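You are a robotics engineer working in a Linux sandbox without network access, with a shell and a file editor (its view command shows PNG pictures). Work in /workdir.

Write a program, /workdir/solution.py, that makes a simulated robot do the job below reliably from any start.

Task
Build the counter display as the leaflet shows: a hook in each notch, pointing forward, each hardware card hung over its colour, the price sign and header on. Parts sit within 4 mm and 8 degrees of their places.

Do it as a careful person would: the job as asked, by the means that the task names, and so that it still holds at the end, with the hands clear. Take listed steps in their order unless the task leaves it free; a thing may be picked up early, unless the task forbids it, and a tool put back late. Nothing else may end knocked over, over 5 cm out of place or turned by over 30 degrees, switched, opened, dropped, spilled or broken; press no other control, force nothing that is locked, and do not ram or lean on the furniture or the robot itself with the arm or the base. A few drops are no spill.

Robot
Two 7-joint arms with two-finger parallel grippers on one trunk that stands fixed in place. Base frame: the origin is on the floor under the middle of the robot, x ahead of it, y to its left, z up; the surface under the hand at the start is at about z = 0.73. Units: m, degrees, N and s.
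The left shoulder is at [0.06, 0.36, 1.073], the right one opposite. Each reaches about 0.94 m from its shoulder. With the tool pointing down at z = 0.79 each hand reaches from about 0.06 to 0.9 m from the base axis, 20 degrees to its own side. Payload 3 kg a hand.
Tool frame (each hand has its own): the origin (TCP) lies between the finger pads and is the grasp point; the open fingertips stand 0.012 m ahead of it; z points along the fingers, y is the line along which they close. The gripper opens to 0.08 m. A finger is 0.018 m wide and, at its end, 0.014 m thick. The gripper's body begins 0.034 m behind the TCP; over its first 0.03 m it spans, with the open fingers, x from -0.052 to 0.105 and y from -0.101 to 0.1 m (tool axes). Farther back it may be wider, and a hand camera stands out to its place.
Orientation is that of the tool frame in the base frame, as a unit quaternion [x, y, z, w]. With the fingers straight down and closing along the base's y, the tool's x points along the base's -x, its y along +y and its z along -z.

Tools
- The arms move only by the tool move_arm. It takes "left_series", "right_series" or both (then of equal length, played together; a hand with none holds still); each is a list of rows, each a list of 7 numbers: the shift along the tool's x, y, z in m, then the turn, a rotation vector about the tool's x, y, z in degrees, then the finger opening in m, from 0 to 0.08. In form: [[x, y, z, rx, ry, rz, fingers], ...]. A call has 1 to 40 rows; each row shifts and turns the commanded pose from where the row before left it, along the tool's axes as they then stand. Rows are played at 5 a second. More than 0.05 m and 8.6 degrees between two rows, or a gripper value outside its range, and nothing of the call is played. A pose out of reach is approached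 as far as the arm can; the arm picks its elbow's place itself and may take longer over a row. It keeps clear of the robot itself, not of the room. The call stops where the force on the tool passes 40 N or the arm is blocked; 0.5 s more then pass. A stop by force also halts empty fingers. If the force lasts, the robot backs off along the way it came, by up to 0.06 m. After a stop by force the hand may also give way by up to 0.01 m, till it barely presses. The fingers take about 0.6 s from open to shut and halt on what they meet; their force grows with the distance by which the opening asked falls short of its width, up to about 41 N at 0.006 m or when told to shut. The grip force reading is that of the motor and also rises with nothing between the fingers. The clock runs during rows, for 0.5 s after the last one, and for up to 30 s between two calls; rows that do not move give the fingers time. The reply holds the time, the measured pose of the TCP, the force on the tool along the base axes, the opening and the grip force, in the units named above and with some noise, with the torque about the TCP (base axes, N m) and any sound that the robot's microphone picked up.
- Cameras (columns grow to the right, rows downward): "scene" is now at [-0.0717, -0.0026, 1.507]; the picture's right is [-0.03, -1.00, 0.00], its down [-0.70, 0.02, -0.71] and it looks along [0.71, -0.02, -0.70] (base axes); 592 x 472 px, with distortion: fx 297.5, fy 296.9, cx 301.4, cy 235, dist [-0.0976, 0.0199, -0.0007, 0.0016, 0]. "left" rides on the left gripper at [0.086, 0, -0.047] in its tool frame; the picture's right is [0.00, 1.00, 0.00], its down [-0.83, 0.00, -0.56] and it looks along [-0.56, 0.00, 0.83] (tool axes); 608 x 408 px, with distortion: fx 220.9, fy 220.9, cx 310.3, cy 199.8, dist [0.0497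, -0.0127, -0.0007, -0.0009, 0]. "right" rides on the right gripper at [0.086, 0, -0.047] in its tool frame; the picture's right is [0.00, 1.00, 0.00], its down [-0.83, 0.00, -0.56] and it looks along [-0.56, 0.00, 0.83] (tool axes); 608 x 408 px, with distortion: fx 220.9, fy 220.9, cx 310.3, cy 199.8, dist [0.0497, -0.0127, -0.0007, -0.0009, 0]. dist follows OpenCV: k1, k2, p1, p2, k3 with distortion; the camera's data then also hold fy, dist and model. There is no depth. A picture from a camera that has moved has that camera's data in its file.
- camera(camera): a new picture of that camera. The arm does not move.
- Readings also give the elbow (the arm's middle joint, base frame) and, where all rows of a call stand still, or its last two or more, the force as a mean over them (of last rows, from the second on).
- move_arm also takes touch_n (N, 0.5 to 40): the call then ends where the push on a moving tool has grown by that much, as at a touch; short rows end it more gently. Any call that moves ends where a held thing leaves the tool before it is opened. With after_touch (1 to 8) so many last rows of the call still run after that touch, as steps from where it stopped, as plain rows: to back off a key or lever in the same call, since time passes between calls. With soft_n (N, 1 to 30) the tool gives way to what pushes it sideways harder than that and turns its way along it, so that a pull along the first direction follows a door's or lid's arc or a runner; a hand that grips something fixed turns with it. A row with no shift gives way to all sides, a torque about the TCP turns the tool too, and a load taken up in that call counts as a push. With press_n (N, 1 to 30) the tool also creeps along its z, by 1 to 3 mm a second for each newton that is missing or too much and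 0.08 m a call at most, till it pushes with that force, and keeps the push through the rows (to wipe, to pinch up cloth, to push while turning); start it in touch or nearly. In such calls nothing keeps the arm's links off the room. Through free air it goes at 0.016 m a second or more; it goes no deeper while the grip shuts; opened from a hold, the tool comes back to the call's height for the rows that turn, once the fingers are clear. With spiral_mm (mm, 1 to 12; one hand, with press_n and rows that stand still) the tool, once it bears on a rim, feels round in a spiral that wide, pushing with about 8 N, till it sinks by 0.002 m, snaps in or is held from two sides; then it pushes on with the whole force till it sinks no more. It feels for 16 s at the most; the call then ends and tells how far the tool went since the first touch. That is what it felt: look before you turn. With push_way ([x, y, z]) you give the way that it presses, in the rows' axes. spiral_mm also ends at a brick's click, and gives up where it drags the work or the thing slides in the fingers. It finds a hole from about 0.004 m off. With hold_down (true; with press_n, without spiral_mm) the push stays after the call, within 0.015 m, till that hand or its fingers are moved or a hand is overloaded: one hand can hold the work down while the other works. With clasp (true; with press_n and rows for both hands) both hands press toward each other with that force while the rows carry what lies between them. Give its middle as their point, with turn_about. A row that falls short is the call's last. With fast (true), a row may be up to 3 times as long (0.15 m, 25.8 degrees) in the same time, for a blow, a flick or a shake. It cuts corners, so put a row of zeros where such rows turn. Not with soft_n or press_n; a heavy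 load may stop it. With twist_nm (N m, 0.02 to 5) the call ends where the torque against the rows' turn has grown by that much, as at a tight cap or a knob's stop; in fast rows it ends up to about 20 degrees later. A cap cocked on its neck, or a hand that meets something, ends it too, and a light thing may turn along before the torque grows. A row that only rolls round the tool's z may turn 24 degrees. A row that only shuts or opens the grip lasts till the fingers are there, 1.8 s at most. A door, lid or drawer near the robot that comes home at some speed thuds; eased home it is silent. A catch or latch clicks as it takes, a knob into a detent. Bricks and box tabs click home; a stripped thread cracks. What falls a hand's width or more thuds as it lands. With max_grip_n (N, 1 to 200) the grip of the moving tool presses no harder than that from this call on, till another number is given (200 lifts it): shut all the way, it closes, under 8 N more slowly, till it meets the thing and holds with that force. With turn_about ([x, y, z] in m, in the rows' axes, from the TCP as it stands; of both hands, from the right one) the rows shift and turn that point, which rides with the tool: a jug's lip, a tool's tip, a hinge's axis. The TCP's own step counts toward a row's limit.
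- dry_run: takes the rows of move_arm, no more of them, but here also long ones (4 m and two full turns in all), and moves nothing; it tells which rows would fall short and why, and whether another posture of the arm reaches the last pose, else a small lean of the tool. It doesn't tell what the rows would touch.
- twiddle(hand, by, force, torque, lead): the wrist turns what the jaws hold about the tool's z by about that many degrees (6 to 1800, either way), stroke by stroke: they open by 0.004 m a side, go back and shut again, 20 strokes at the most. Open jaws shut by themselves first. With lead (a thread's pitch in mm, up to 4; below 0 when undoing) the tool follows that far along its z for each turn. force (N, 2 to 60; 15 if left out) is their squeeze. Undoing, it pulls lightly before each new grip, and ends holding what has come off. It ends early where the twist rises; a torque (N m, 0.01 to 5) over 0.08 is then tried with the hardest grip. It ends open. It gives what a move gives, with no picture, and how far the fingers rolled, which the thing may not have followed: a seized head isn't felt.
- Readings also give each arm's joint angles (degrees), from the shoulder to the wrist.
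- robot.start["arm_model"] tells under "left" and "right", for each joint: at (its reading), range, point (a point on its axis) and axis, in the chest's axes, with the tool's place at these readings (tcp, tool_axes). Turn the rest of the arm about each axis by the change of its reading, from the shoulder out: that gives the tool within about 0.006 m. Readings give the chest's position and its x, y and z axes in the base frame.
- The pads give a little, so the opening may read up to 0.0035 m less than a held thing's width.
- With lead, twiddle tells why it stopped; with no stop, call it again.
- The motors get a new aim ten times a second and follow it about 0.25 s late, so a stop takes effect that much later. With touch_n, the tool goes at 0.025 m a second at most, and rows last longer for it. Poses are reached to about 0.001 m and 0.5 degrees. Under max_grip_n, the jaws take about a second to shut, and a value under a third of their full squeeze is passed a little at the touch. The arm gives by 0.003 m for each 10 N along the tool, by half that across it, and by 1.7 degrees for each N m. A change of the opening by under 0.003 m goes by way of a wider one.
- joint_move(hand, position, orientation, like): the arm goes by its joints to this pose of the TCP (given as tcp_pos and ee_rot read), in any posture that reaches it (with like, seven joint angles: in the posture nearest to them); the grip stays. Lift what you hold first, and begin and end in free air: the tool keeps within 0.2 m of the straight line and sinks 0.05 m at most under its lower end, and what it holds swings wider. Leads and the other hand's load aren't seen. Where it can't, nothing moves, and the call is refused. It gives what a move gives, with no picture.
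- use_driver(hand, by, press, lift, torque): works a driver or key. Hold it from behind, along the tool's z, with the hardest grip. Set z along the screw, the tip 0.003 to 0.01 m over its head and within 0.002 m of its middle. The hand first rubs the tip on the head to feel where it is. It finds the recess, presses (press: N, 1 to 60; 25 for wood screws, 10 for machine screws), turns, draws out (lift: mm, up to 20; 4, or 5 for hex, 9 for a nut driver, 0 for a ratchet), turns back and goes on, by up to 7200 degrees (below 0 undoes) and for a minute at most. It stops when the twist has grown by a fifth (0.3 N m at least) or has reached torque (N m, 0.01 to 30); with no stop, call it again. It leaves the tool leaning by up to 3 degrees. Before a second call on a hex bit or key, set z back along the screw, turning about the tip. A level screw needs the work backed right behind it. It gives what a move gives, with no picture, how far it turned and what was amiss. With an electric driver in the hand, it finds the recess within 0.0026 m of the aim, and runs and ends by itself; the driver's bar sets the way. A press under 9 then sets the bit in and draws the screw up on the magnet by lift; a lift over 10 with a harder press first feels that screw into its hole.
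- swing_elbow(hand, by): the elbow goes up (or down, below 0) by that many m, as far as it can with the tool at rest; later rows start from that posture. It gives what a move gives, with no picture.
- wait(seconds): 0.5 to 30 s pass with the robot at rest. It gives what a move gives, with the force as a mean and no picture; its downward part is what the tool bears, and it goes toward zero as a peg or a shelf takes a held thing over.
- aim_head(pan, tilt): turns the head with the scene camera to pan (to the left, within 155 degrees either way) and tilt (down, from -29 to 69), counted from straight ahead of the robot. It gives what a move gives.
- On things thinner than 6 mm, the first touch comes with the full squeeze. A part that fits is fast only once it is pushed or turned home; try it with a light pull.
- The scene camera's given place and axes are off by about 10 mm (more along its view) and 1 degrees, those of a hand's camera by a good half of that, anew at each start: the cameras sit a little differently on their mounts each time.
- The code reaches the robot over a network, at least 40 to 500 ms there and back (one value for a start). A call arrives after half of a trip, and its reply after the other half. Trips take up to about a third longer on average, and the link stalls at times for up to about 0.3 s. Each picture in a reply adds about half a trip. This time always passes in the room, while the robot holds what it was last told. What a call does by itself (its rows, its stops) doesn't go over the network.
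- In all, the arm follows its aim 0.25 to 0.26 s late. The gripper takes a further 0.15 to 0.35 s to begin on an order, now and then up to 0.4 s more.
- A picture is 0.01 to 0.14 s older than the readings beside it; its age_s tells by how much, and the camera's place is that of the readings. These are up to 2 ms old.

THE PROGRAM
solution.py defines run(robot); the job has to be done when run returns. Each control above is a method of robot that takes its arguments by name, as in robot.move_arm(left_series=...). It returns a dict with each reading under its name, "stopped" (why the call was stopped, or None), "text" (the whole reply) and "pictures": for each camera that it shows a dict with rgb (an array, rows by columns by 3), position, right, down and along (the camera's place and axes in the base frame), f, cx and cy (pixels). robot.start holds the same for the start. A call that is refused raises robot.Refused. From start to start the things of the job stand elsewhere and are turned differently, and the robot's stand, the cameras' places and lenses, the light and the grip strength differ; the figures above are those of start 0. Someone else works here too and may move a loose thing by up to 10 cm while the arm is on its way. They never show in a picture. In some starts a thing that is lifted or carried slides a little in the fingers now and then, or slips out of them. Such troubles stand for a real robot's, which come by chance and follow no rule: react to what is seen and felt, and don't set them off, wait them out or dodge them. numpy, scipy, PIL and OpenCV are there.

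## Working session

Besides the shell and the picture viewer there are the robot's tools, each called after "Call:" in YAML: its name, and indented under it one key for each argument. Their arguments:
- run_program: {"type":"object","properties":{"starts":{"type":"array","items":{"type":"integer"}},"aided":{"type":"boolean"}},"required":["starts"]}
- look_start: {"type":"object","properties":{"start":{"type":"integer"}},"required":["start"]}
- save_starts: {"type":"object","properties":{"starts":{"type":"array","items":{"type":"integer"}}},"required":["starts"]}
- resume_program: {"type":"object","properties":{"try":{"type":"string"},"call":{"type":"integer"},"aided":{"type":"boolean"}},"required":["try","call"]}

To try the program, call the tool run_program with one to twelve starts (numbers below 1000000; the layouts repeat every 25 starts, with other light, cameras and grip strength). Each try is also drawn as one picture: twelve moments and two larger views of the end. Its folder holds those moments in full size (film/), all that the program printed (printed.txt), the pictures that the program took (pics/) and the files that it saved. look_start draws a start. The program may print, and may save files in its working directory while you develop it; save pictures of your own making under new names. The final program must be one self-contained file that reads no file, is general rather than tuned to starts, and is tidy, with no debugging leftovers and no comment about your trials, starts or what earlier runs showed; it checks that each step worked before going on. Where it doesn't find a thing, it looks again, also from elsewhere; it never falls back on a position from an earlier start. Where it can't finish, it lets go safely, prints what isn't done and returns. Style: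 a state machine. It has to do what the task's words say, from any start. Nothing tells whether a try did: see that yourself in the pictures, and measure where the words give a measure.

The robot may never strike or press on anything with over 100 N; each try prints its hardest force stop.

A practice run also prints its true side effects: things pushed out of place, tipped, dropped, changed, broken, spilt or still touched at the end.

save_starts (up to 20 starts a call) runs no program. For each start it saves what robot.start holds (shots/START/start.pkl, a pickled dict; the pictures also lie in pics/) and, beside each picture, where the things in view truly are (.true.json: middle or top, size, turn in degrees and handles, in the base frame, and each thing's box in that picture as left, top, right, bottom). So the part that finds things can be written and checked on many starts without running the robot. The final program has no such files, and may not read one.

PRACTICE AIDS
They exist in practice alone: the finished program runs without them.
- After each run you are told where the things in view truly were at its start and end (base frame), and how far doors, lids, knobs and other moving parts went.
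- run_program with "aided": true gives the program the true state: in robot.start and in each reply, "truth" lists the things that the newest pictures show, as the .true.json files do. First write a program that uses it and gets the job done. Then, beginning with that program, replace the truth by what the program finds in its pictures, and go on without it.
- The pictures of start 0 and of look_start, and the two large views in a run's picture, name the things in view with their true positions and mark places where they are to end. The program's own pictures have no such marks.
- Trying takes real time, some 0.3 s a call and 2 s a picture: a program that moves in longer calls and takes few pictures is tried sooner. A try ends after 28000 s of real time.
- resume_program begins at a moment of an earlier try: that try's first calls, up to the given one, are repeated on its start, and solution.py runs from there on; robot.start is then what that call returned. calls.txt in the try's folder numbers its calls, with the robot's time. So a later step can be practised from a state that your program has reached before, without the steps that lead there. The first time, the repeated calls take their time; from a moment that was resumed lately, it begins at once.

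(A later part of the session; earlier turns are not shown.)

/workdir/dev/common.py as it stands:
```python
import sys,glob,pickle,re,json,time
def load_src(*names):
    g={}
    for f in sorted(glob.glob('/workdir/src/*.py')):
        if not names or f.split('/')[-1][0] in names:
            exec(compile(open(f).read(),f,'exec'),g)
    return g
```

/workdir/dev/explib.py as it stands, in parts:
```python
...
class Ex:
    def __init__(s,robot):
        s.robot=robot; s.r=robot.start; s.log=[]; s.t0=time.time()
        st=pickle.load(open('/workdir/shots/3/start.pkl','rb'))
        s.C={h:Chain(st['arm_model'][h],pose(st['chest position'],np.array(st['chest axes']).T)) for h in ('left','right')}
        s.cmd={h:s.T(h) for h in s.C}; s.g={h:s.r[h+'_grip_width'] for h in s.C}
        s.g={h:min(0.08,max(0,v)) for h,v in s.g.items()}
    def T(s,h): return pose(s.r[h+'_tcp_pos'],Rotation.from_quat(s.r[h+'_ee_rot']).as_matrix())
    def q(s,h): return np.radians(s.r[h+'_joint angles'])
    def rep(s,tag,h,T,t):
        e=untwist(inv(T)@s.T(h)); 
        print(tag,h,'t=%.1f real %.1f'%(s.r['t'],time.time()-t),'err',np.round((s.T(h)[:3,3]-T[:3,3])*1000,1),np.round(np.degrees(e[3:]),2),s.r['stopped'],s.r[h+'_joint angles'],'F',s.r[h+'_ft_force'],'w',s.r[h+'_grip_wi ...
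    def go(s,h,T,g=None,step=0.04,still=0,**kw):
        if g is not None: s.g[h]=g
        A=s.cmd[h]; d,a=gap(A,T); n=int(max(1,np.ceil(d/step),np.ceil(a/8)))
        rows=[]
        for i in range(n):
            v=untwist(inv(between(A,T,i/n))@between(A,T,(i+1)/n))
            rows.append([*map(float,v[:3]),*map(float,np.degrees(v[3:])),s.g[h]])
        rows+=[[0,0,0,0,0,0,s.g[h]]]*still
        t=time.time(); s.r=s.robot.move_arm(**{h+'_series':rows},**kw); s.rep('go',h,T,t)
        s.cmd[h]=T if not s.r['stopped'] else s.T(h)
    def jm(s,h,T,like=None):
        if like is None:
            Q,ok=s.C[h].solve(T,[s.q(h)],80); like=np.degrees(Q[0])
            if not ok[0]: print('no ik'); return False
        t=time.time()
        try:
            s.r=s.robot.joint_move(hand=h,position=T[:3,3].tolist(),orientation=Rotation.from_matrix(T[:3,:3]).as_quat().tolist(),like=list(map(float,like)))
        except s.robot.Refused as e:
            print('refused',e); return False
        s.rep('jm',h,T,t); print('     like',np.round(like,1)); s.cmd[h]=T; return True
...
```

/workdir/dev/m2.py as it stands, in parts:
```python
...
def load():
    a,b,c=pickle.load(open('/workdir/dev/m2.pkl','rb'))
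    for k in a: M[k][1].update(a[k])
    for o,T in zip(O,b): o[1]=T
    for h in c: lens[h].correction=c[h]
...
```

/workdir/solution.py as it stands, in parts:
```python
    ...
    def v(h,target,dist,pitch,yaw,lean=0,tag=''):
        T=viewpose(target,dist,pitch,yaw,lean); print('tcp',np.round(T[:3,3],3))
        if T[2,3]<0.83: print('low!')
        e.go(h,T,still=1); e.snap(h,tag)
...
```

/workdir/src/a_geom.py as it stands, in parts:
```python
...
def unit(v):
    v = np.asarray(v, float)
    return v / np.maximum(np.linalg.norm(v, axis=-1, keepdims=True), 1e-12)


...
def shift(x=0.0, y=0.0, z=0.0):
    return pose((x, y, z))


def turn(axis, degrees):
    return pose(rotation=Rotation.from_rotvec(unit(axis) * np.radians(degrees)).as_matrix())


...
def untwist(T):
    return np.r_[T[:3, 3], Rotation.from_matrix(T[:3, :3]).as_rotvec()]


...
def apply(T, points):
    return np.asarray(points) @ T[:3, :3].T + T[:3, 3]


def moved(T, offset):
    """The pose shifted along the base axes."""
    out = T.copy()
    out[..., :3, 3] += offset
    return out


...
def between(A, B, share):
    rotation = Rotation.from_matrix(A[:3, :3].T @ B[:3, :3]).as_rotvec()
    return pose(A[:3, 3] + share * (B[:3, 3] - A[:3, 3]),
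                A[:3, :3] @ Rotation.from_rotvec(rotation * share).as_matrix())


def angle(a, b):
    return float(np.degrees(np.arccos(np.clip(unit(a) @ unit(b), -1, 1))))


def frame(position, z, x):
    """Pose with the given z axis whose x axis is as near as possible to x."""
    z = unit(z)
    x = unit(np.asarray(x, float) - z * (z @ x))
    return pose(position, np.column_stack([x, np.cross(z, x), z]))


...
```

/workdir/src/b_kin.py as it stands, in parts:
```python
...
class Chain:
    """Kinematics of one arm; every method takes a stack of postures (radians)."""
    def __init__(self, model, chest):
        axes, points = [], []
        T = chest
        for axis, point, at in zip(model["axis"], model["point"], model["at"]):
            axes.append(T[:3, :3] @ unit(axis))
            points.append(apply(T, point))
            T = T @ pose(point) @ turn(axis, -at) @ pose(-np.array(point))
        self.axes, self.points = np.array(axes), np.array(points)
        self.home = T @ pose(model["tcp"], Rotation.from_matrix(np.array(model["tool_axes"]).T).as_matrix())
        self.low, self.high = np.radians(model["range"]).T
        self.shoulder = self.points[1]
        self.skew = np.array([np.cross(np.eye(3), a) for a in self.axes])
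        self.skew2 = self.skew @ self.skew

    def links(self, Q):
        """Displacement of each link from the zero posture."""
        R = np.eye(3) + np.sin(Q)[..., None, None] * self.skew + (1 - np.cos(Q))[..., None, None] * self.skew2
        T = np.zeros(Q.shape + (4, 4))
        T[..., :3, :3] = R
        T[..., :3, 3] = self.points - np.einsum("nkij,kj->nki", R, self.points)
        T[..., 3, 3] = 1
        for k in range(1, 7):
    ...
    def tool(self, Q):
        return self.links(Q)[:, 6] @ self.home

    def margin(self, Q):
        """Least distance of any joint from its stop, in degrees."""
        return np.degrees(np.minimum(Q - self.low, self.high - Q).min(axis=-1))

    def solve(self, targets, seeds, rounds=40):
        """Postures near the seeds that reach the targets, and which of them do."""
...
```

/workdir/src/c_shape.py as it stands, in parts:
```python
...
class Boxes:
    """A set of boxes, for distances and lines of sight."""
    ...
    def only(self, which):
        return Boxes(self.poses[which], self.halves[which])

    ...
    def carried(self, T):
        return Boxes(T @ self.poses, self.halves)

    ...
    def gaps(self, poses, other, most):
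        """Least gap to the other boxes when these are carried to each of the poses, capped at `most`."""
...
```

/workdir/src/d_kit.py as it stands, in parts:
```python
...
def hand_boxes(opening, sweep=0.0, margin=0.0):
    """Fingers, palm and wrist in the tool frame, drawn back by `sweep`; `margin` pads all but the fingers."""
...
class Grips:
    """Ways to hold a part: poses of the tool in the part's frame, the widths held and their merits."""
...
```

```bash
cd /workdir; python - <<'E'
s=open('src/b_kin.py').read()
s=s.replace('''        self.skew2 = self.skew @ self.skew
''','''        self.skew2 = self.skew @ self.skew
        self.inward = np.sign(self.axes[0, 2])
        elbow, wrist, last = self.points[[3, 5, 6]]
        balls = [(4, elbow + share * (wrist - elbow) + side * self.axes[5], 0.062)
                 for share in (0, 0.25, 0.5, 0.75, 1) for side in ((-0.06, 0, 0.06) if share > 0.4 else (0,))]
        back = apply(self.home, (0, 0, -0.207))
        balls += [(5, back + out * self.home[:3, 2], 0.052) for out in (-0.03, 0.01, 0.05)]
        self.ball_links, self.ball_points, self.ball_radii = map(np.array, zip(*balls))
''').replace("elbow, wrist, last = self.points[[3, 5, 6]]","elbow, wrist = self.points[[3, 5]]")
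s=s.replace('''    def margin(self, Q):
        """Least distance of any joint from its stop, in degrees."""
        return np.degrees(np.minimum(Q - self.low, self.high - Q).min(axis=-1))
''','''    def balls(self, Q):
        """Centres of the balls that cover the forearm and the wrist."""
        L = self.links(Q)[:, self.ball_links]
        return np.einsum("nkij,kj->nki", L[..., :3, :3], self.ball_points) + L[..., :3, 3]

    def strain(self, Q):
        """Grows as joints near their stops, the arm straightens or the elbow sinks."""
        near = np.degrees(np.minimum(Q - self.low, self.high - Q))
        near[:, 3] -= 20
        elbow = self.balls(Q)[:, 0, 2] - self.shoulder[2]
        return (np.maximum(1 - near / 30, 0) ** 2).sum(1) + np.maximum(0.08 - elbow, 0) * 3 + 0.1 * np.abs(Q[:, 2])

    def ease(self, targets):
        """A quick guess at how well the arm reaches tool poses: 0 at best, minus infinity if too far."""
        along_tool = targets[..., :3, 2]
        arm = targets[..., :3, 3] - 0.207 * along_tool - self.shoulder
        ahead = (arm * along_tool).sum(-1)
        length = np.linalg.norm(arm, axis=-1)
        stretch = np.hypot(ahead, np.sqrt(np.maximum(length ** 2 - ahead ** 2, 0)) - 0.088)
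        ease = (-np.maximum(stretch - 0.66, 0) * 10 - np.maximum(-ahead / length - 0.1, 0) * 2
                - np.maximum(along_tool[..., 2] + 0.3, 0))
        return np.where((stretch < 0.712) & (ahead > -0.75 * length), ease, -np.inf)

    def seeds(self, targets):
        """Several elbow-up postures to start from for each target: (targets, seeds, joints)."""
        way = targets[:, :3, 3] - 0.2 * targets[:, :3, 2] - self.shoulder
        Q = np.tile(np.radians([[0, 35, 0, 90, roll, 45, -45] for roll in (0, -65, 65, -135, 135)]), (len(targets), 1, 1))
        Q[..., 0] = self.inward * np.arctan2(way[:, 1], way[:, 0])[:, None]
        spins = np.radians(np.arange(-195, 110, 30))
        trials = np.repeat(Q[:, :, None], len(spins), 2)
        trials[..., 6] = spins
        R = self.tool(trials.reshape(-1, 7))[:, :3, :3].reshape(*trials.shape[:3], 3, 3)
        Q[..., 6] = spins[np.einsum("nskij,nij->nsk", R, targets[:, :3, :3]).argmax(2)]
        return Q
''')
open('src/b_kin.py','w').write(s)
E
cat > src/f_world.py <<'E'


# ---------------------------------------------------------------- what is known of the table

class Trouble(Exception):
    """A step did not go as planned."""


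class Dropped(Trouble):
    """The held part has left the fingers."""


class Part:
    def __init__(self, kind, colour=None):
        self.kind, self.shape, self.colour = kind, kind.shape, colour
        self.name = f"{colour} {kind.name}" if colour else kind.name
        self.pose = None
        self.place = None

    @property
    def solid(self):
        return self.shape.solid.carried(self.pose)

    @property
    def middle(self):
        return apply(self.pose, self.shape.middle)


class World:
    """The board's pose and the parts; a part's pose is None while it is not known."""

    def __init__(self):
        self.board = shift(0.725, -0.08, 0.74)
        self.parts = ([Part(kind) for kind in (POST, POST, PRICE, CROSSBAR, HEADER, HOOK, HOOK, HOOK, HOOK)]
                      + [Part(CARD, colour) for colour in PATCHES])

    def of_kind(self, kind):
        return [part for part in self.parts if part.kind is kind]

    def ground(self):
        return (TABLE + BOARD).carried(self.board)

    def things(self, *without):
        """All that stands on the board and the table."""
        boxes = (HOLDERS + PLINTH.solid + LEAFLET).carried(self.board)
        for part in self.parts:
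            if part.pose is not None and part not in without:
                boxes += part.solid
        return boxes

    def obstacles(self, *without):
        return self.ground() + self.things(*without)
E
cat > src/g_arm.py <<'E'


# ---------------------------------------------------------------- moving the arms

class Rig:
    """The robot with its latest readings."""

    def __init__(self, robot, world):
        self.robot, self.world, self.readings = robot, world, robot.start
        self.arms = [Arm(self, "left"), Arm(self, "right")]
        self.arms[0].other, self.arms[1].other = self.arms[::-1]

    def ask(self, control, **arguments):
        """Run one control and tell why it stopped early, if it did."""
        try:
            self.readings = getattr(self.robot, control)(**arguments)
        except self.robot.Refused as refusal:
            raise Trouble(f"{control} was refused: {refusal}") from None
        return self.readings["stopped"]


class Arm:
    """One arm. `aim` is the commanded pose; `grip` is the tool's pose in the frame of the held part."""

    def __init__(self, rig, side):
        self.rig, self.world, self.side, self.other = rig, rig.world, side, None
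        start = rig.readings
        self.chain = Chain(start["arm_model"][side], pose(start["chest position"], np.array(start["chest axes"]).T))
        self.outward = -self.chain.inward * Y
        self.aim, self.opening = self.pose, float(np.clip(self.width, 0, 0.08))
        self.load, self.grip, self.held_width = None, None, 0.0
        parked = frame(self.chain.shoulder + (0.36, 0, -0.02) + 0.12 * self.outward, -Z, -X)
        self.parked = self.chain.solve(parked, self.chain.seeds(parked[None])[0, :1], 100)[0][0]

    def reading(self, name):
        return self.rig.readings[f"{self.side}_{name}"]

    @property
    def pose(self):
        return pose(self.reading("tcp_pos"), Rotation.from_quat(self.reading("ee_rot")).as_matrix())

    @property
    def posture(self):
        return np.radians(self.reading("joint angles"))

    @property
    def width(self):
        return self.reading("grip_width")

    @property
    def force(self):
        return np.array(self.reading("ft_force"))

    def hand(self):
        """The hand and what it holds, in the tool frame."""
        if self.load is None:
            return hand_boxes(self.width)
        return hand_boxes(self.held_width) + self.load.shape.solid.carried(inv(self.grip))

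    def links(self, posture=None):
        centres = self.chain.balls((self.posture if posture is None else posture)[None])[0]
        return Boxes([pose(c) for c in centres], np.outer(self.chain.ball_radii, np.ones(3)) * 0.9)

    def body(self):
        return self.links() + hand_boxes(self.width).carried(self.pose)

    def link_room(self, Q, obstacles):
        centres = self.chain.balls(Q)
        return (obstacles.distance(centres.reshape(-1, 3)).reshape(len(Q), -1) - self.chain.ball_radii).min(1)

    def room(self, Q, obstacles):
        """Least gap between the arm, with its load, and the obstacles in each posture."""
        return np.minimum(self.link_room(Q, obstacles), self.hand().gaps(self.chain.tool(Q), obstacles, 0.04))

    def reach(self, paths, obstacles, start=None):
        """For each path of tool poses, the best postures to follow it with and their cost (infinite if none)."""
        if start is None:
            seeds = self.chain.seeds(paths[:, 0])
            seeds = np.concatenate([seeds, np.tile(self.posture, (len(paths), 1, 1))], 1)
        else:
            seeds = np.tile(start, (len(paths), 1, 1))
        count = seeds.shape[1]
        Q = np.repeat(seeds.reshape(-1, 1, 7), paths.shape[1], 1)
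        cost = np.zeros(len(Q))
        live = np.arange(len(Q))
        for k in range(paths.shape[1]):
            if not len(live):
                break
            before = Q[live, max(k - 1, 0)]
            Q[live, k], good = self.chain.solve(paths[live // count, k], before)
            if k or start is not None:
                good &= np.abs(Q[live, k] - before).max(1) < np.radians(50)
            room = self.link_room(Q[live, k], obstacles)
            cost[live] = np.maximum(cost[live], self.chain.strain(Q[live, k]) + np.maximum(0.03 - room, 0) * 30)
            live = live[good & (room > 0.006)]
        cost = np.where(np.isin(np.arange(len(Q)), live), cost, np.inf) + 0.1 * np.abs(Q[:, 0] - self.posture).max(1)
        best = cost.reshape(-1, count).argmin(1) + count * np.arange(len(paths))
        return Q[best], cost[best]

    def route(self, goal):
        """Postures that lead to the goal with room to spare."""
        obstacles = self.world.obstacles(self.load) + self.other.body()
        ends = np.array([self.posture, goal])
        end_poses, end_room = self.chain.tool(ends), self.room(ends, obstacles)
        targets, seeds = [], []
        for T, q in zip(end_poses, ends):
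            home = unit((self.chain.shoulder - T[:3, 3]) * (1, 1, 0))
            for offset in (0.06 * Z, 0.12 * Z + 0.05 * home, 0.2 * Z + 0.12 * home, 0.03 * Z + 0.12 * home,
                           -0.08 * T[:3, 2], 0.3 * Z + 0.2 * home):
                targets.append(moved(T, offset))
                seeds.append(q)
        vias, good = self.chain.solve(np.array(targets), seeds)
        middle = ends.mean(0) * (1, 0, 1, 0, 1, 1, 1) + np.radians([[0, a, 0, b, 0, 0, 0] for a, b in ((0, 100), (15, 85))])
        nodes = np.vstack([ends, vias[good], middle, self.parked])
        lever = np.array([0.8, 0.8, 0.5, 0.6, 0.3, 0.3, 0.2])

        @functools.cache
        def free(a, b):
            Q = np.linspace(nodes[a], nodes[b], 3 + int(np.abs(nodes[a] - nodes[b]) @ lever / 0.015))
            away = np.linalg.norm(self.chain.tool(Q)[:, None, :3, 3] - end_poses[:, :3, 3], axis=2)
            need = np.minimum((np.minimum(0.7 * end_room, end_room - 0.001) + 0.2 * away).min(1), 0.03)
            return bool((self.room(Q, obstacles) > need).all())

        lengths = np.abs(nodes[:, None] - nodes) @ lever + 0.3
        routes = [(0, *via, 1) for count in range(4) for via in itertools.permutations(range(2, len(nodes)), count)]
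        for route in sorted(routes, key=lambda r: sum(lengths[a, b] for a, b in zip(r, r[1:]))):
            if all(free(a, b) for a, b in zip(route, route[1:])):
                return nodes[list(route[1:])]
        raise Trouble(f"the {self.side} arm finds no free way")

    def travel(self, goal):
        """Go to a posture by the joints, round all that is known to stand in the way."""
        if np.abs(goal - self.posture).max() < np.radians(0.3):
            return
        for posture in self.route(goal):
            self.swing(posture)

    def swing(self, posture):
        poses = self.chain.tool(np.linspace(self.posture, posture, 9))
        points = poses[:, :3, 3]
        bulge = np.linalg.norm(points - np.linspace(points[0], points[-1], 9), axis=1).max()
        if bulge > 0.15 or points[:, 2].min() < points[[0, -1], 2].min() - 0.035:
            self.swing((self.posture + posture) / 2)
            return self.swing(posture)
        target = poses[-1]
        stopped = self.rig.ask("joint_move", hand=self.side, position=target[:3, 3].tolist(),
                               orientation=Rotation.from_matrix(target[:3, :3]).as_quat().tolist(),
                               like=np.degrees(posture).tolist())
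        self.arrive(target, stopped)
        if stopped or gap(self.pose, target)[0] > 0.01:
            raise Trouble(f"the {self.side} arm was stopped on its way: {stopped}")

    def park(self):
        if np.abs(self.parked - self.posture).max() > np.radians(8):
            self.travel(self.parked)

    def arrive(self, target, stopped):
        """Keep track of the commanded pose and of the load after a move."""
        distance, degrees = gap(self.pose, target)
        self.aim = self.pose if stopped or distance > 0.004 or degrees > 2 else target
        if self.load is not None:
            self.load.pose = self.pose @ inv(self.grip)

    def glide(self, *targets, step=0.02, opening=None, **options):
        """Move the tool in straight lines through the targets; tells why it stopped early, if it did."""
        self.opening = self.opening if opening is None else float(min(opening, 0.08))
        poses = [self.aim]
        for target in targets:
            distance, degrees = gap(poses[-1], target)
            count = int(max(1, np.ceil(distance / step), np.ceil(degrees / 6)))
            poses += [between(poses[-1], target, (k + 1) / count) for k in range(count)]
        for first in range(0, len(poses) - 1, 40):
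            stretch = poses[first:first + 41]
            steps = [untwist(inv(a) @ b) for a, b in zip(stretch, stretch[1:])]
            rows = [[*v[:3].tolist(), *np.degrees(v[3:]).tolist(), self.opening] for v in steps]
            stopped = self.rig.ask("move_arm", **{f"{self.side}_series": rows}, **options)
            self.arrive(stretch[-1], stopped)
            if stopped:
                return stopped
        return None

    def settle(self, target, within=0.0003):
        """Take out what is left of the tool's lag behind a pose in free air."""
        for _ in range(3):
            distance, degrees = gap(self.pose, target)
            if distance < within and degrees < 0.25:
                break
            self.glide(self.aim @ inv(self.pose) @ target)

    def fingers(self, opening, **options):
        self.glide(self.aim, opening=opening, **options)
E
cat > src/h_plan.py <<'E'


# ---------------------------------------------------------------- choosing grips and stations

class Site:
    """Where a part is taken from or brought to; `way` lists the offsets by which it leaves that pose."""

    def __init__(self, T, way, kind, place=None):
        self.pose, self.way, self.kind, self.place = T, np.array(way, float).reshape(-1, 3), kind, place

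    def paths(self, grips):
        """Tool poses for each grip: drawn back, at the part, then along its way out."""
        at = self.pose @ grips
        return np.stack([at @ shift(z=-STANDOFF), at] + [moved(at, offset) for offset in self.way], 1)


class Leg:
    """One arm's part of a transfer: its grip, and its postures at the source and at the destination."""

    def __init__(self, arm, grips, source, fetch, destination, bring, score):
        self.arm, self.grip, self.width = arm, grips.poses[0], float(grips.widths[0])
        self.source, self.fetch, self.destination, self.bring, self.score = source, fetch, destination, bring, score
        self.sequel = None


def distinct(grips, scores, most):
    """Indices of the best grips, with only one for each way of facing the part and place along it."""
    order = np.argsort(-scores)[:np.isfinite(scores).sum()]
    keys = np.c_[np.round(grips.poses[order, :3, :3].reshape(-1, 9) * 20), np.round(grips.poses[order, :3, 3] / 0.06)]
    return order[np.sort(np.unique(keys + 0.0, axis=0, return_index=True)[1])][:most] if len(order) else order


class Planner:
    """Finds a grip that suits both ends of a transfer, if need be with a change of grip between."""

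    def __init__(self, rig, part):
        self.rig, self.world, self.part, self.kind = rig, rig.world, part, part.kind
        self.ground, self.things = self.world.ground(), self.world.things(part)
        self.obstacles = self.ground + self.things

    def rate(self, arm, grips, site):
        """How well each grip suits a site, before the arm's postures are known."""
        scores = arm.chain.ease(site.paths(grips.poses)).min(1)
        live = np.flatnonzero(np.isfinite(scores))
        clear = grips.only(live).gaps(site.pose, self.ground, 0.002) > 0.0007
        scores[live[~clear]] = -np.inf
        live = live[clear]
        room = grips.only(live).gaps(site.pose, self.things, 0.005)
        for offset in site.way:
            for share in (0.3, 0.65, 1):
                room = np.minimum(room, grips.only(live).gaps(moved(site.pose, share * offset), self.things, 0.005, 0))
        scores[live] += np.where(room > 0.0007, (room - 0.005) * 100, -np.inf)
        return scores

    def sources(self):
        """For each arm that can take the part, or holds it: its grips, their scores, the site and postures."""
        for arm in self.rig.arms:
            if arm.load is self.part:
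                return [(arm, Grips(arm.grip[None], np.array([arm.held_width]), np.zeros(1)), np.zeros(1), None)]
        site = Site(self.part.pose, [Z * 0.05], "table")
        found = []
        for arm in self.rig.arms:
            scores = self.rate(arm, self.kind.grips, site) + self.kind.grips.merits
            good = np.isfinite(scores)
            if good.any():
                found.append((arm, self.kind.grips.only(good), scores[good], site))
        return found

    def legs(self, arm, grips, scores, source, destination, most=12):
        """The best of the rated grips for which the arm has postures at both ends, best first."""
        chosen = distinct(grips, scores, most)
        if not len(chosen):
            return []
        grips, scores = grips.only(chosen), scores[chosen]
        postures = []
        for site in (source, destination):
            Q, cost = ([None] * len(grips), 0) if site is None else arm.reach(site.paths(grips.poses), self.obstacles)
            postures.append(Q)
            scores = scores - cost
        return [Leg(arm, grips.only([k]), source, postures[0][k], destination, postures[1][k], scores[k])
                for k in np.argsort(-scores) if np.isfinite(scores[k])]

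    def direct(self, sources, sites):
        legs = [leg for arm, grips, scores, source in sources for site in sites
                for leg in self.legs(arm, grips, scores + self.rate(arm, grips, site), source, site)[:1]]
        return max(legs, key=lambda leg: leg.score, default=None)

    def feasible(self, arm, grips, scores, site):
        """Those of the rated grips that the arm has postures for, with the cost of these taken off."""
        keys = np.round(grips.poses[:, :3, :3].reshape(-1, 9) * 20) + 0.0
        family = np.unique(np.c_[keys, np.round(grips.poses[:, :3, 3] / 0.06) + 0.0], axis=0, return_inverse=True)[1].ravel()
        chosen = distinct(grips, scores, 60)
        costs = np.full(family.max() + 1, np.inf)
        if len(chosen):
            costs[family[chosen]] = arm.reach(site.paths(grips.poses[chosen]), self.obstacles)[1]
        scores = scores - costs[family]
        return grips.only(np.isfinite(scores)), scores[np.isfinite(scores)]

    def endings(self, sites):
        """For each arm and each site, the grips with which it can bring the part there."""
        found = []
        for arm, site in itertools.product(self.rig.arms, sites):
            grips = self.kind.grips
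            grips, scores = self.feasible(arm, grips, self.rate(arm, grips, site) + grips.merits, site)
            if len(grips):
                found.append((arm, grips, scores, site))
        return found

    def spots(self, rest):
        """Free places on the board to set the part down, the roomiest and nearest first."""
        shape = self.kind.shape
        poses = np.array([self.world.board @ shift(x, y) @ turn(Z, degrees) @ shift(*-apply(rest, shape.middle)[:2]) @ rest
                          for x in np.arange(-0.13, 0.06, 0.03) for y in np.arange(-0.39, 0.4, 0.03)
                          for degrees in range(0, 360, 30)])
        corners = np.einsum("nij,pj->npi", (inv(self.world.board) @ poses)[:, :3, :3], shape.solid.corners().reshape(-1, 3))
        corners += (inv(self.world.board) @ poses)[:, None, :3, 3]
        poses = poses[(np.abs(corners[..., :2]) < BOARD.halves[0, :2] - 0.008).all((1, 2))]
        hull = Boxes([pose(shape.middle)], [(shape.high - shape.low) / 2])
        room = hull.gaps(poses, self.things, 0.06)
        middles = poses[:, :3, :3] @ shape.middle + poses[:, :3, 3]
        merit = (room * 15 - 1.5 * np.abs(middles[:, 1] - self.world.board[1, 3])
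                 - np.linalg.norm(middles - self.part.middle, axis=1))
        order = np.argsort(-merit)
        return poses[order[room[order] > 0.015]], merit[order[room[order] > 0.015]]

    def by_table(self, sources, endings):
        """A first leg to a spot on the board from which the part can be taken to its place."""
        poses, merits = self.spots(self.kind.rest)
        ease = sum(np.max([(arm.chain.ease(poses[:, None] @ grips.poses[best]) + scores[best]).max(1)
                           for arm, grips, scores, _ in side for best in [distinct(grips, scores, 30)]], axis=0)
                   for side in (sources, endings))
        order = np.argsort(-(merits + ease))[:np.isfinite(ease).sum()]
        found = []
        for k in order[np.unique(np.geomspace(1, max(len(order), 1), 60).astype(int)) - 1] if len(order) else []:
            spot = Site(poses[k], [Z * 0.04], "table")
            first = self.direct(sources, [spot])
            second = first and self.direct(endings, [spot])
            if second:
                first.score += second.score + merits[k]
                found.append(first)
            if len(found) >= 5:
                break
        return max(found, key=lambda leg: leg.score, default=None)

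    def by_air(self, sources, endings):
        """A first leg to a place in the air where the other hand can take the part over."""
        turns = [Rotation.identity(), *Rotation.from_euler("z", [[90], [180], [270]], degrees=True),
                 *Rotation.random(120, random_state=1)]
        poses = np.array([pose(apply(self.world.board, (x, -self.world.board[1, 3] / 2, z)), R.as_matrix())
                          @ pose(-self.kind.shape.middle) for x, z in ((-0.08, 0.2), (-0.12, 0.3)) for R in turns])
        poses = poses[self.kind.shape.solid.gaps(poses, self.obstacles, 0.04) > 0.03]
        merits = -2 * (poses[:, :3, :3] @ self.kind.shape.middle + poses[:, :3, 3])[:, 2] + 0.2 * poses[:, 2, 2]
        options = []
        for (giver, gives, give_scores, source), (taker, takes, take_scores, site) in itertools.product(sources, endings):
            if giver is taker:
                continue
            a, b = distinct(gives, give_scores, 40), distinct(takes, take_scores, 40)
            gives, takes = gives.only(a), takes.only(b)
            room = np.array([takes.gaps(np.eye(4), hand_boxes(width + 2 * FINGER_SPARE, STANDOFF).carried(T), 0.05)
                             for T, width in zip(gives.poses, gives.widths)])
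            pair = np.where(room > 0.008, room * 15, -np.inf) + give_scores[a, None] + take_scores[b]
            total = (pair + merits[:, None, None] + giver.chain.ease(poses[:, None] @ gives.poses)[:, :, None]
                     + taker.chain.ease(poses[:, None] @ takes.poses)[:, None])
            for k, table in enumerate(total):
                i, j = np.unravel_index(table.argmax(), table.shape)
                if np.isfinite(table[i, j]):
                    options.append((table[i, j], poses[k], giver, gives.only([i]), source, taker, takes.only([j]), site))
        found = []
        for score, T, giver, give, source, taker, take, site in sorted(options, key=lambda o: -o[0])[:60]:
            meeting = Site(T, [], "air")
            first = self.legs(giver, give, self.rate(giver, give, meeting), source, meeting)
            second = first and self.legs(taker, take, self.rate(taker, take, meeting), meeting, site)
            if second and taker.link_room(second[0].fetch, giver.links(first[0].bring[1])).min() > 0.04:
                first[0].score += second[0].score + score
                first[0].sequel = second[0]
                found.append(first[0])
            if len(found) >= 6:
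                break
        return max(found, key=lambda leg: leg.score, default=None)

    def plan(self, sites):
        sources = self.sources()
        if not sources:
            return None
        leg = self.direct(sources, sites)
        if leg:
            return leg
        sources = [(arm, *(self.feasible(arm, grips, scores, site) if site else (grips, scores)), site)
                   for arm, grips, scores, site in sources]
        sources = [source for source in sources if len(source[1])]
        endings = self.endings(sites)
        if not sources or not endings:
            return None
        return (self.kind.rest is not None and self.by_table(sources, endings)) or self.by_air(sources, endings)
E
cat > dev/fake.py <<'E'
from common import *
import json,numpy as np
G=load_src(); globals().update(G)
np.set_printoptions(precision=3,suppress=True,linewidth=160)
class Fake:
    class Refused(Exception): pass
    def __init__(s,n): s.start=pickle.load(open(f'/workdir/shots/{n}/start.pkl','rb'))
def truth(s):
    out={}
    for c in ['scene','left','right']:
        for t in json.load(open(f'/workdir/shots/{s}/pics/000_{c}.true.json'))['things']: out[t['name'],tuple(t['centre'])]=t
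    return list(out.values())
def truth_pose(t):
    n,c,yaw=t['name'],np.array(t['centre']),t['yaw']; T=pose(c)@turn(Z,yaw+90)
    if 'hook' in n:
        if t['tilt']>60: T=pose(c)@turn(Z,yaw+90)@turn(X,90)
        return T@pose(-HOOK.shape.middle*[1,0,1])
    if 'card' in n: return T@turn(Y,-90) if t['tilt']>45 else T
    k={'display post':POST,'price sign':PRICE,'display crossbar':CROSSBAR,'header sign':HEADER}[n]
    return T@pose(-k.shape.middle)
def load_truth(world,tr):
    used=set()
    for t in tr:
        if t['name']=='counter display board': world.board=shift(t['centre'][0],t['centre'][1],0.74)
        for p in world.parts:
            if p not in used and all(w in t['name'] for w in p.name.split()):
                p.pose=truth_pose(t); used.add(p); break
def lean(T):
    z=T[:3,2]; return 'tilt %.0f az %.0f cam_z %+.2f'%(np.degrees(np.arccos(-z[2])),np.degrees(np.arctan2(z[1],z[0])),T[2,0])
def show(leg):
    if not leg: return 'NONE'
    s='%s w%.0f sc %.2f | '%(leg.arm.side,leg.width*1000,leg.score)+str((leg.grip[:3,3]*1000).round().astype(int))
    if leg.source: s+=' from '+lean(leg.source.pose@leg.grip)+' '+str(np.degrees(leg.fetch[1]).round().astype(int))
    s+=' to '+leg.destination.kind+str(leg.destination.pose[:3,3])+lean(leg.destination.pose@leg.grip)+' '+str(np.degrees(leg.bring[1]).round().astype(int))
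    return s+('\n      then '+show(leg.sequel) if leg.sequel else '')
def sites(kind,T,way): return [Site(T@t,way,'place') for t in kind.twins]
E
cat > dev/t_plan.py <<'E'
from fake import *
for n in map(int,sys.argv[1:]):
    w=World(); rig=Rig(Fake(n),w); load_truth(w,truth(n)); B=w.board; print('---',n,B[:3,3])
    def do(p,T,way):
        if p.pose is None: print(p.name,'unknown'); return
        t=time.time(); leg=Planner(rig,p).plan(sites(p.kind,T,way)); print(p.name,'%.1fs'%(time.time()-t),show(leg)); p.pose=T
    for p,y in zip(w.of_kind(POST),POST_Y): do(p,B@shift(.086,y/1000,.016),[Z*0.05])
    do(w.of_kind(PRICE)[0],B@shift(.025,0,.016),[Z*0.025])
    do(w.of_kind(CROSSBAR)[0],B@shift(.086,0,.162),[Z*0.06])
    for p,y in zip(w.of_kind(HOOK),NOTCH_Y):
        do(p,B@shift(.086,y/1000,.160+0.008),[Z*0.025]); p.pose=B@shift(.086,y/1000,.160)
    for p in w.of_kind(CARD): do(p,B@shift(.056,PATCHES[p.colour]/1000,.1635-.032),[-X*0.03,-X*0.04+Z*0.005,-X*0.055+Z*0.005])
    do(w.of_kind(HEADER)[0],B@shift(.086,0,.182),[Z*0.04])
E
python dev/t_plan.py 1 3
```

```text
--- 1 [ 0.725 -0.13   0.74 ]
post 0.4s right w18 sc 1.02 | [ -4   0 132] from tilt 60 az 0 cam_z +0.87 [ 35  70  -3  49 -77  28 -83] to place[ 0.811 -0.28   0.756]tilt 60 az 90 cam_z +0.87 [-7 58  1 64 60 79 59]
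post 0.2s left w12 sc 1.53 | [ -1   0 174] from tilt 30 az 0 cam_z -0.50 [ 14  41  -2  92 -17  18  27] to place[0.811 0.02  0.756]tilt 30 az 0 cam_z -0.50 [ 26  48  -1  76 -23  30  43]
price sign 0.2s right w4 sc 1.93 | [ 0 -1 34] from tilt 15 az 90 cam_z +0.26 [ -4  34  -5 118  32  34  54] to place[ 0.75  -0.13   0.756]tilt 15 az 90 cam_z +0.26 [17 52 -1 84 23 43 90]
crossbar 0.4s right w14 sc 1.32 | [ 0 37 23] from tilt 15 az -90 cam_z +0.26 [ 17  48  11  92 -29  51 -45] to place[ 0.811 -0.13   0.902]tilt 15 az 90 cam_z +0.26 [ 20  51 -14  65  29  65  89]
hook 0.5s left w16 sc 3.87 | [ 0  0 17] from tilt 15 az 32 cam_z -0.26 [11 60 -6 76 -9 33 47] to table[0.654 0.02  0.74 ]tilt 15 az 0 cam_z -0.26 [ 31  47  -2 102 -19  19  47]
hook 0.5s left w16 sc 4.27 | [ 0  0 16] from tilt 0 az -15 cam_z -0.00 [16 56  2 80 -2 44  3] to table[0.654 0.02  0.74 ]tilt 0 az 0 cam_z -0.00 [32 50 -2 92  3 38 28]
hook 0.5s left w16 sc 3.86 | [ 0  0 16] from tilt 0 az -47 cam_z -0.00 [ -2  43   0 107  -1  30 -48] to table[0.654 0.02  0.74 ]tilt 0 az 0 cam_z -0.00 [32 50 -2 92  3 38 28]
hook 0.0s right w21 sc 1.19 | [ 0 -5 23] from tilt 30 az -4 cam_z +0.50 [ 43  51   2  92 -58  28 -81] to place[ 0.811 -0.028  0.908]tilt 30 az 90 cam_z +0.50 [ 24  58 -12  53  43  65  91]
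red card 0.1s NONE
yellow card 0.0s NONE
blue card 0.0s right w32 sc -0.58 | [16  0 -9] from tilt 15 az 70 cam_z -0.26 [-10  72   8  50   9  55 -82] to place[ 0.781 -0.164  0.871]tilt 75 az -0 cam_z +0.97 [  24   40   -7  105 -153   41  -12]
green card 0.1s right w46 sc -1.15 | [6 0 6] from tilt 0 az 0 cam_z +0.00 [ -35   37   18  122  -27   25 -176] to place[ 0.781 -0.232  0.871]tilt 90 az -0 cam_z +1.00 [  37   43  -25  111 -159   58    6]
header 0.3s right w6 sc 1.36 | [ 0  0 53] from tilt 15 az -93 cam_z +0.26 [  9  27   5 126 -30  35 -47] to place[ 0.811 -0.13   0.922]tilt 15 az 90 cam_z +0.26 [ 24  51 -19  58  31  71  93]
--- 3 [ 0.725 -0.03   0.74 ]
post 0.0s left w12 sc -0.60 | [ -8   0 174] from tilt 75 az 0 cam_z +0.97 [  13   39   -1   96 -157   32  -16] to place[ 0.811 -0.18   0.756]tilt 75 az 0 cam_z +0.97 [ 43  75  -9  37 -85  36 -74]
post 0.2s left w12 sc 1.53 | [ -1   0 174] from tilt 30 az 0 cam_z -0.50 [  4  39   1  97 -11  14  14] to place[0.811 0.12  0.756]tilt 30 az 0 cam_z -0.50 [ 17  41   1  90 -24  23  38]
price sign 0.1s right w4 sc 1.88 | [ 0 -1 34] from tilt 15 az 90 cam_z +0.26 [  2  33   0 120  32  30  63] to place[ 0.75  -0.03   0.756]tilt 15 az 90 cam_z +0.26 [ 36  60 -19  71  40  50  92]
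crossbar 0.0s NONE
hook 0.4s left w16 sc 3.37 | [ 0  0 16] from tilt 0 az -82 cam_z -0.00 [  7  55   0  82   0  43 -75] to table[0.64  0.215 0.74 ]tilt 0 az -60 cam_z -0.00 [ 14  39   0 114   0  27 -46]
hook 0.5s left w16 sc 3.61 | [ 0  0 16] from tilt 0 az 7 cam_z -0.00 [-10  46  -1 102   2  32  -5] to table[0.64  0.215 0.74 ]tilt 0 az -60 cam_z -0.00 [ 14  39   0 114   0  27 -46]
hook 0.0s left w21 sc 0.21 | [ 0  3 21] from tilt 30 az 80 cam_z +0.50 [ -4  76   3  45 -39  57 -83] to place[0.811 0.004 0.908]tilt 30 az -90 cam_z +0.50 [ 26  62 -12  48  43  66  94]
hook 0.0s NONE
red card 0.1s right w46 sc 0.65 | [  3   0 -33] from tilt 15 az -152 cam_z -0.26 [ -20   31   16  132  -29   35 -187] to place[0.781 0.072 0.871]tilt 75 az -0 cam_z +0.97 [  35   61    0   72 -122   41  -40]
yellow card 0.0s NONE
blue card 0.0s NONE
green card 0.0s NONE
header 0.1s right w6 sc 1.42 | [   0 -114   56] from tilt 60 az 90 cam_z +0.87 [  5  38   3 116  82  58  31] to place[ 0.811 -0.03   0.922]tilt 60 az 90 cam_z +0.87 [ 5 49  0 68 64 73 67]
```

```bash
cd /workdir; cat > dev/t_far.py <<'E'
from fake import *
for n in range(25):
    w=World(); load_truth(w,truth(n))
    for p in w.parts:
        if p.pose is None: print(n,p.name,'unseen'); continue
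        if p.kind in(HOOK,CARD):
            g=apply(p.pose,(0,0,0.012) if p.kind is HOOK else (0,0,-0.012))
            sh=min(([0.06,s*0.36] for s in(-1,1)),key=lambda s:np.linalg.norm(g[:2]-s)); d=g[:2]-sh; D=np.linalg.norm(d)
            ax=-p.pose[:3,0] if p.kind is HOOK else p.pose[:3,2]
            if D>0.80: print(n,p.name,'D %.3f'%D,g,'y0 %.2f'%w.board[1,3],'axis vs reach %.0f'%angle(ax[:2],d), 'up %.2f'%p.pose[2,2 if p.kind is HOOK else 0])
E
python dev/t_far.py
```

```text
0 hook D 0.833 [0.888 0.274 0.752] y0 -0.03 axis vs reach 100 up 1.00
0 red card D 0.871 [ 0.926 -0.274  0.739] y0 -0.03 axis vs reach 128 up 1.00
1 yellow card D 0.857 [ 0.917 -0.359  0.742] y0 -0.13 axis vs reach 113 up 1.00
2 hook D 0.857 [0.911 0.258 0.76 ] y0 -0.13 axis vs reach 149 up 1.00
2 red card D 0.826 [ 0.857 -0.145  0.762] y0 -0.13 axis vs reach 178 up 1.00
3 hook D 0.807 [0.858 0.481 0.742] y0 -0.03 axis vs reach 19 up 1.00
3 yellow card D 0.808 [ 0.863 -0.265  0.747] y0 -0.03 axis vs reach 76 up 1.00
3 green card D 0.830 [ 0.887 -0.435  0.747] y0 -0.03 axis vs reach 70 up 1.00
4 hook D 0.859 [0.915 0.275 0.742] y0 -0.03 axis vs reach 55 up 1.00
4 red card D 0.802 [ 0.852 -0.237  0.747] y0 -0.03 axis vs reach 64 up 1.00
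5 hook D 0.846 [0.904 0.307 0.76 ] y0 -0.03 axis vs reach 122 up 1.00
5 green card D 0.852 [ 0.912 -0.36   0.743] y0 -0.03 axis vs reach 104 up 1.00
6 hook D 0.839 [0.86  0.107 0.752] y0 -0.13 axis vs reach 102 up 1.00
6 green card D 0.853 [ 0.907 -0.458  0.743] y0 -0.13 axis vs reach 85 up 1.00
7 hook D 0.863 [0.922 0.316 0.742] y0 -0.03 axis vs reach 47 up 1.00
7 red card D 0.824 [ 0.88  -0.281  0.747] y0 -0.03 axis vs reach 59 up 1.00
7 green card D 0.830 [ 0.888 -0.412  0.747] y0 -0.03 axis vs reach 151 up 1.00
8 red card D 0.837 [ 0.894 -0.294  0.745] y0 -0.03 axis vs reach 32 up 1.00
8 yellow card D 0.850 [ 0.888 -0.166  0.747] y0 -0.03 axis vs reach 112 up 1.00
8 blue card D 0.826 [ 0.886 -0.37   0.747] y0 -0.03 axis vs reach 45 up 1.00
9 hook D 0.831 [0.873 0.19  0.752] y0 -0.13 axis vs reach 73 up 1.00
9 red card D 0.852 [ 0.903 -0.485  0.747] y0 -0.13 axis vs reach 133 up 1.00
10 yellow card D 0.840 [ 0.88  -0.178  0.747] y0 -0.03 axis vs reach 81 up 1.00
11 hook D 0.875 [0.928 0.243 0.742] y0 -0.03 axis vs reach 99 up 1.00
11 yellow card D 0.872 [ 0.929 -0.289  0.74 ] y0 -0.03 axis vs reach 151 up 1.00
12 blue card D 0.818 [ 0.878 -0.388  0.747] y0 -0.13 axis vs reach 32 up 1.00
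13 yellow card D 0.860 [ 0.92  -0.333  0.737] y0 -0.03 axis vs reach 87 up 1.00
13 blue card D 0.804 [ 0.861 -0.297  0.747] y0 -0.03 axis vs reach 109 up 1.00
14 hook D 0.807 [0.863 0.272 0.752] y0 -0.13 axis vs reach 161 up 1.00
14 yellow card D 0.806 [ 0.866 -0.367  0.747] y0 -0.13 axis vs reach 62 up 1.00
15 green card D 0.802 [ 0.855 -0.258  0.747] y0 -0.03 axis vs reach 7 up 1.00
16 red card D 0.865 [ 0.909 -0.193  0.746] y0 -0.08 axis vs reach 165 up 1.00
16 yellow card D 0.801 [ 0.85  -0.489  0.747] y0 -0.08 axis vs reach 81 up 1.00
16 green card D 0.842 [ 0.895 -0.251  0.747] y0 -0.08 axis vs reach 159 up 1.00
17 hook D 0.807 [0.867 0.336 0.752] y0 -0.08 axis vs reach 112 up 1.00
18 hook D 0.863 [0.907 0.196 0.738] y0 -0.13 axis vs reach 17 up 0.00
18 yellow card D 0.861 [ 0.901 -0.543  0.744] y0 -0.13 axis vs reach 102 up 1.00
19 hook D 0.852 [0.898 0.206 0.746] y0 -0.13 axis vs reach 14 up 1.00
20 hook D 0.830 [0.873 0.194 0.752] y0 -0.03 axis vs reach 98 up 1.00
20 yellow card D 0.851 [ 0.91  -0.395  0.746] y0 -0.03 axis vs reach 139 up 1.00
21 red card D 0.854 [ 0.881 -0.123  0.747] y0 -0.13 axis vs reach 87 up 1.00
22 blue card D 0.818 [ 0.877 -0.335  0.747] y0 -0.13 axis vs reach 35 up 1.00
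23 red card D 0.811 [ 0.871 -0.367  0.747] y0 -0.08 axis vs reach 108 up 1.00
23 yellow card D 0.801 [ 0.854 -0.464  0.747] y0 -0.08 axis vs reach 109 up 1.00
24 hook D 0.833 [0.893 0.324 0.752] y0 -0.03 axis vs reach 107 up 1.00
24 hook D 0.805 [0.841 0.164 0.752] y0 -0.03 axis vs reach 174 up 1.00
```

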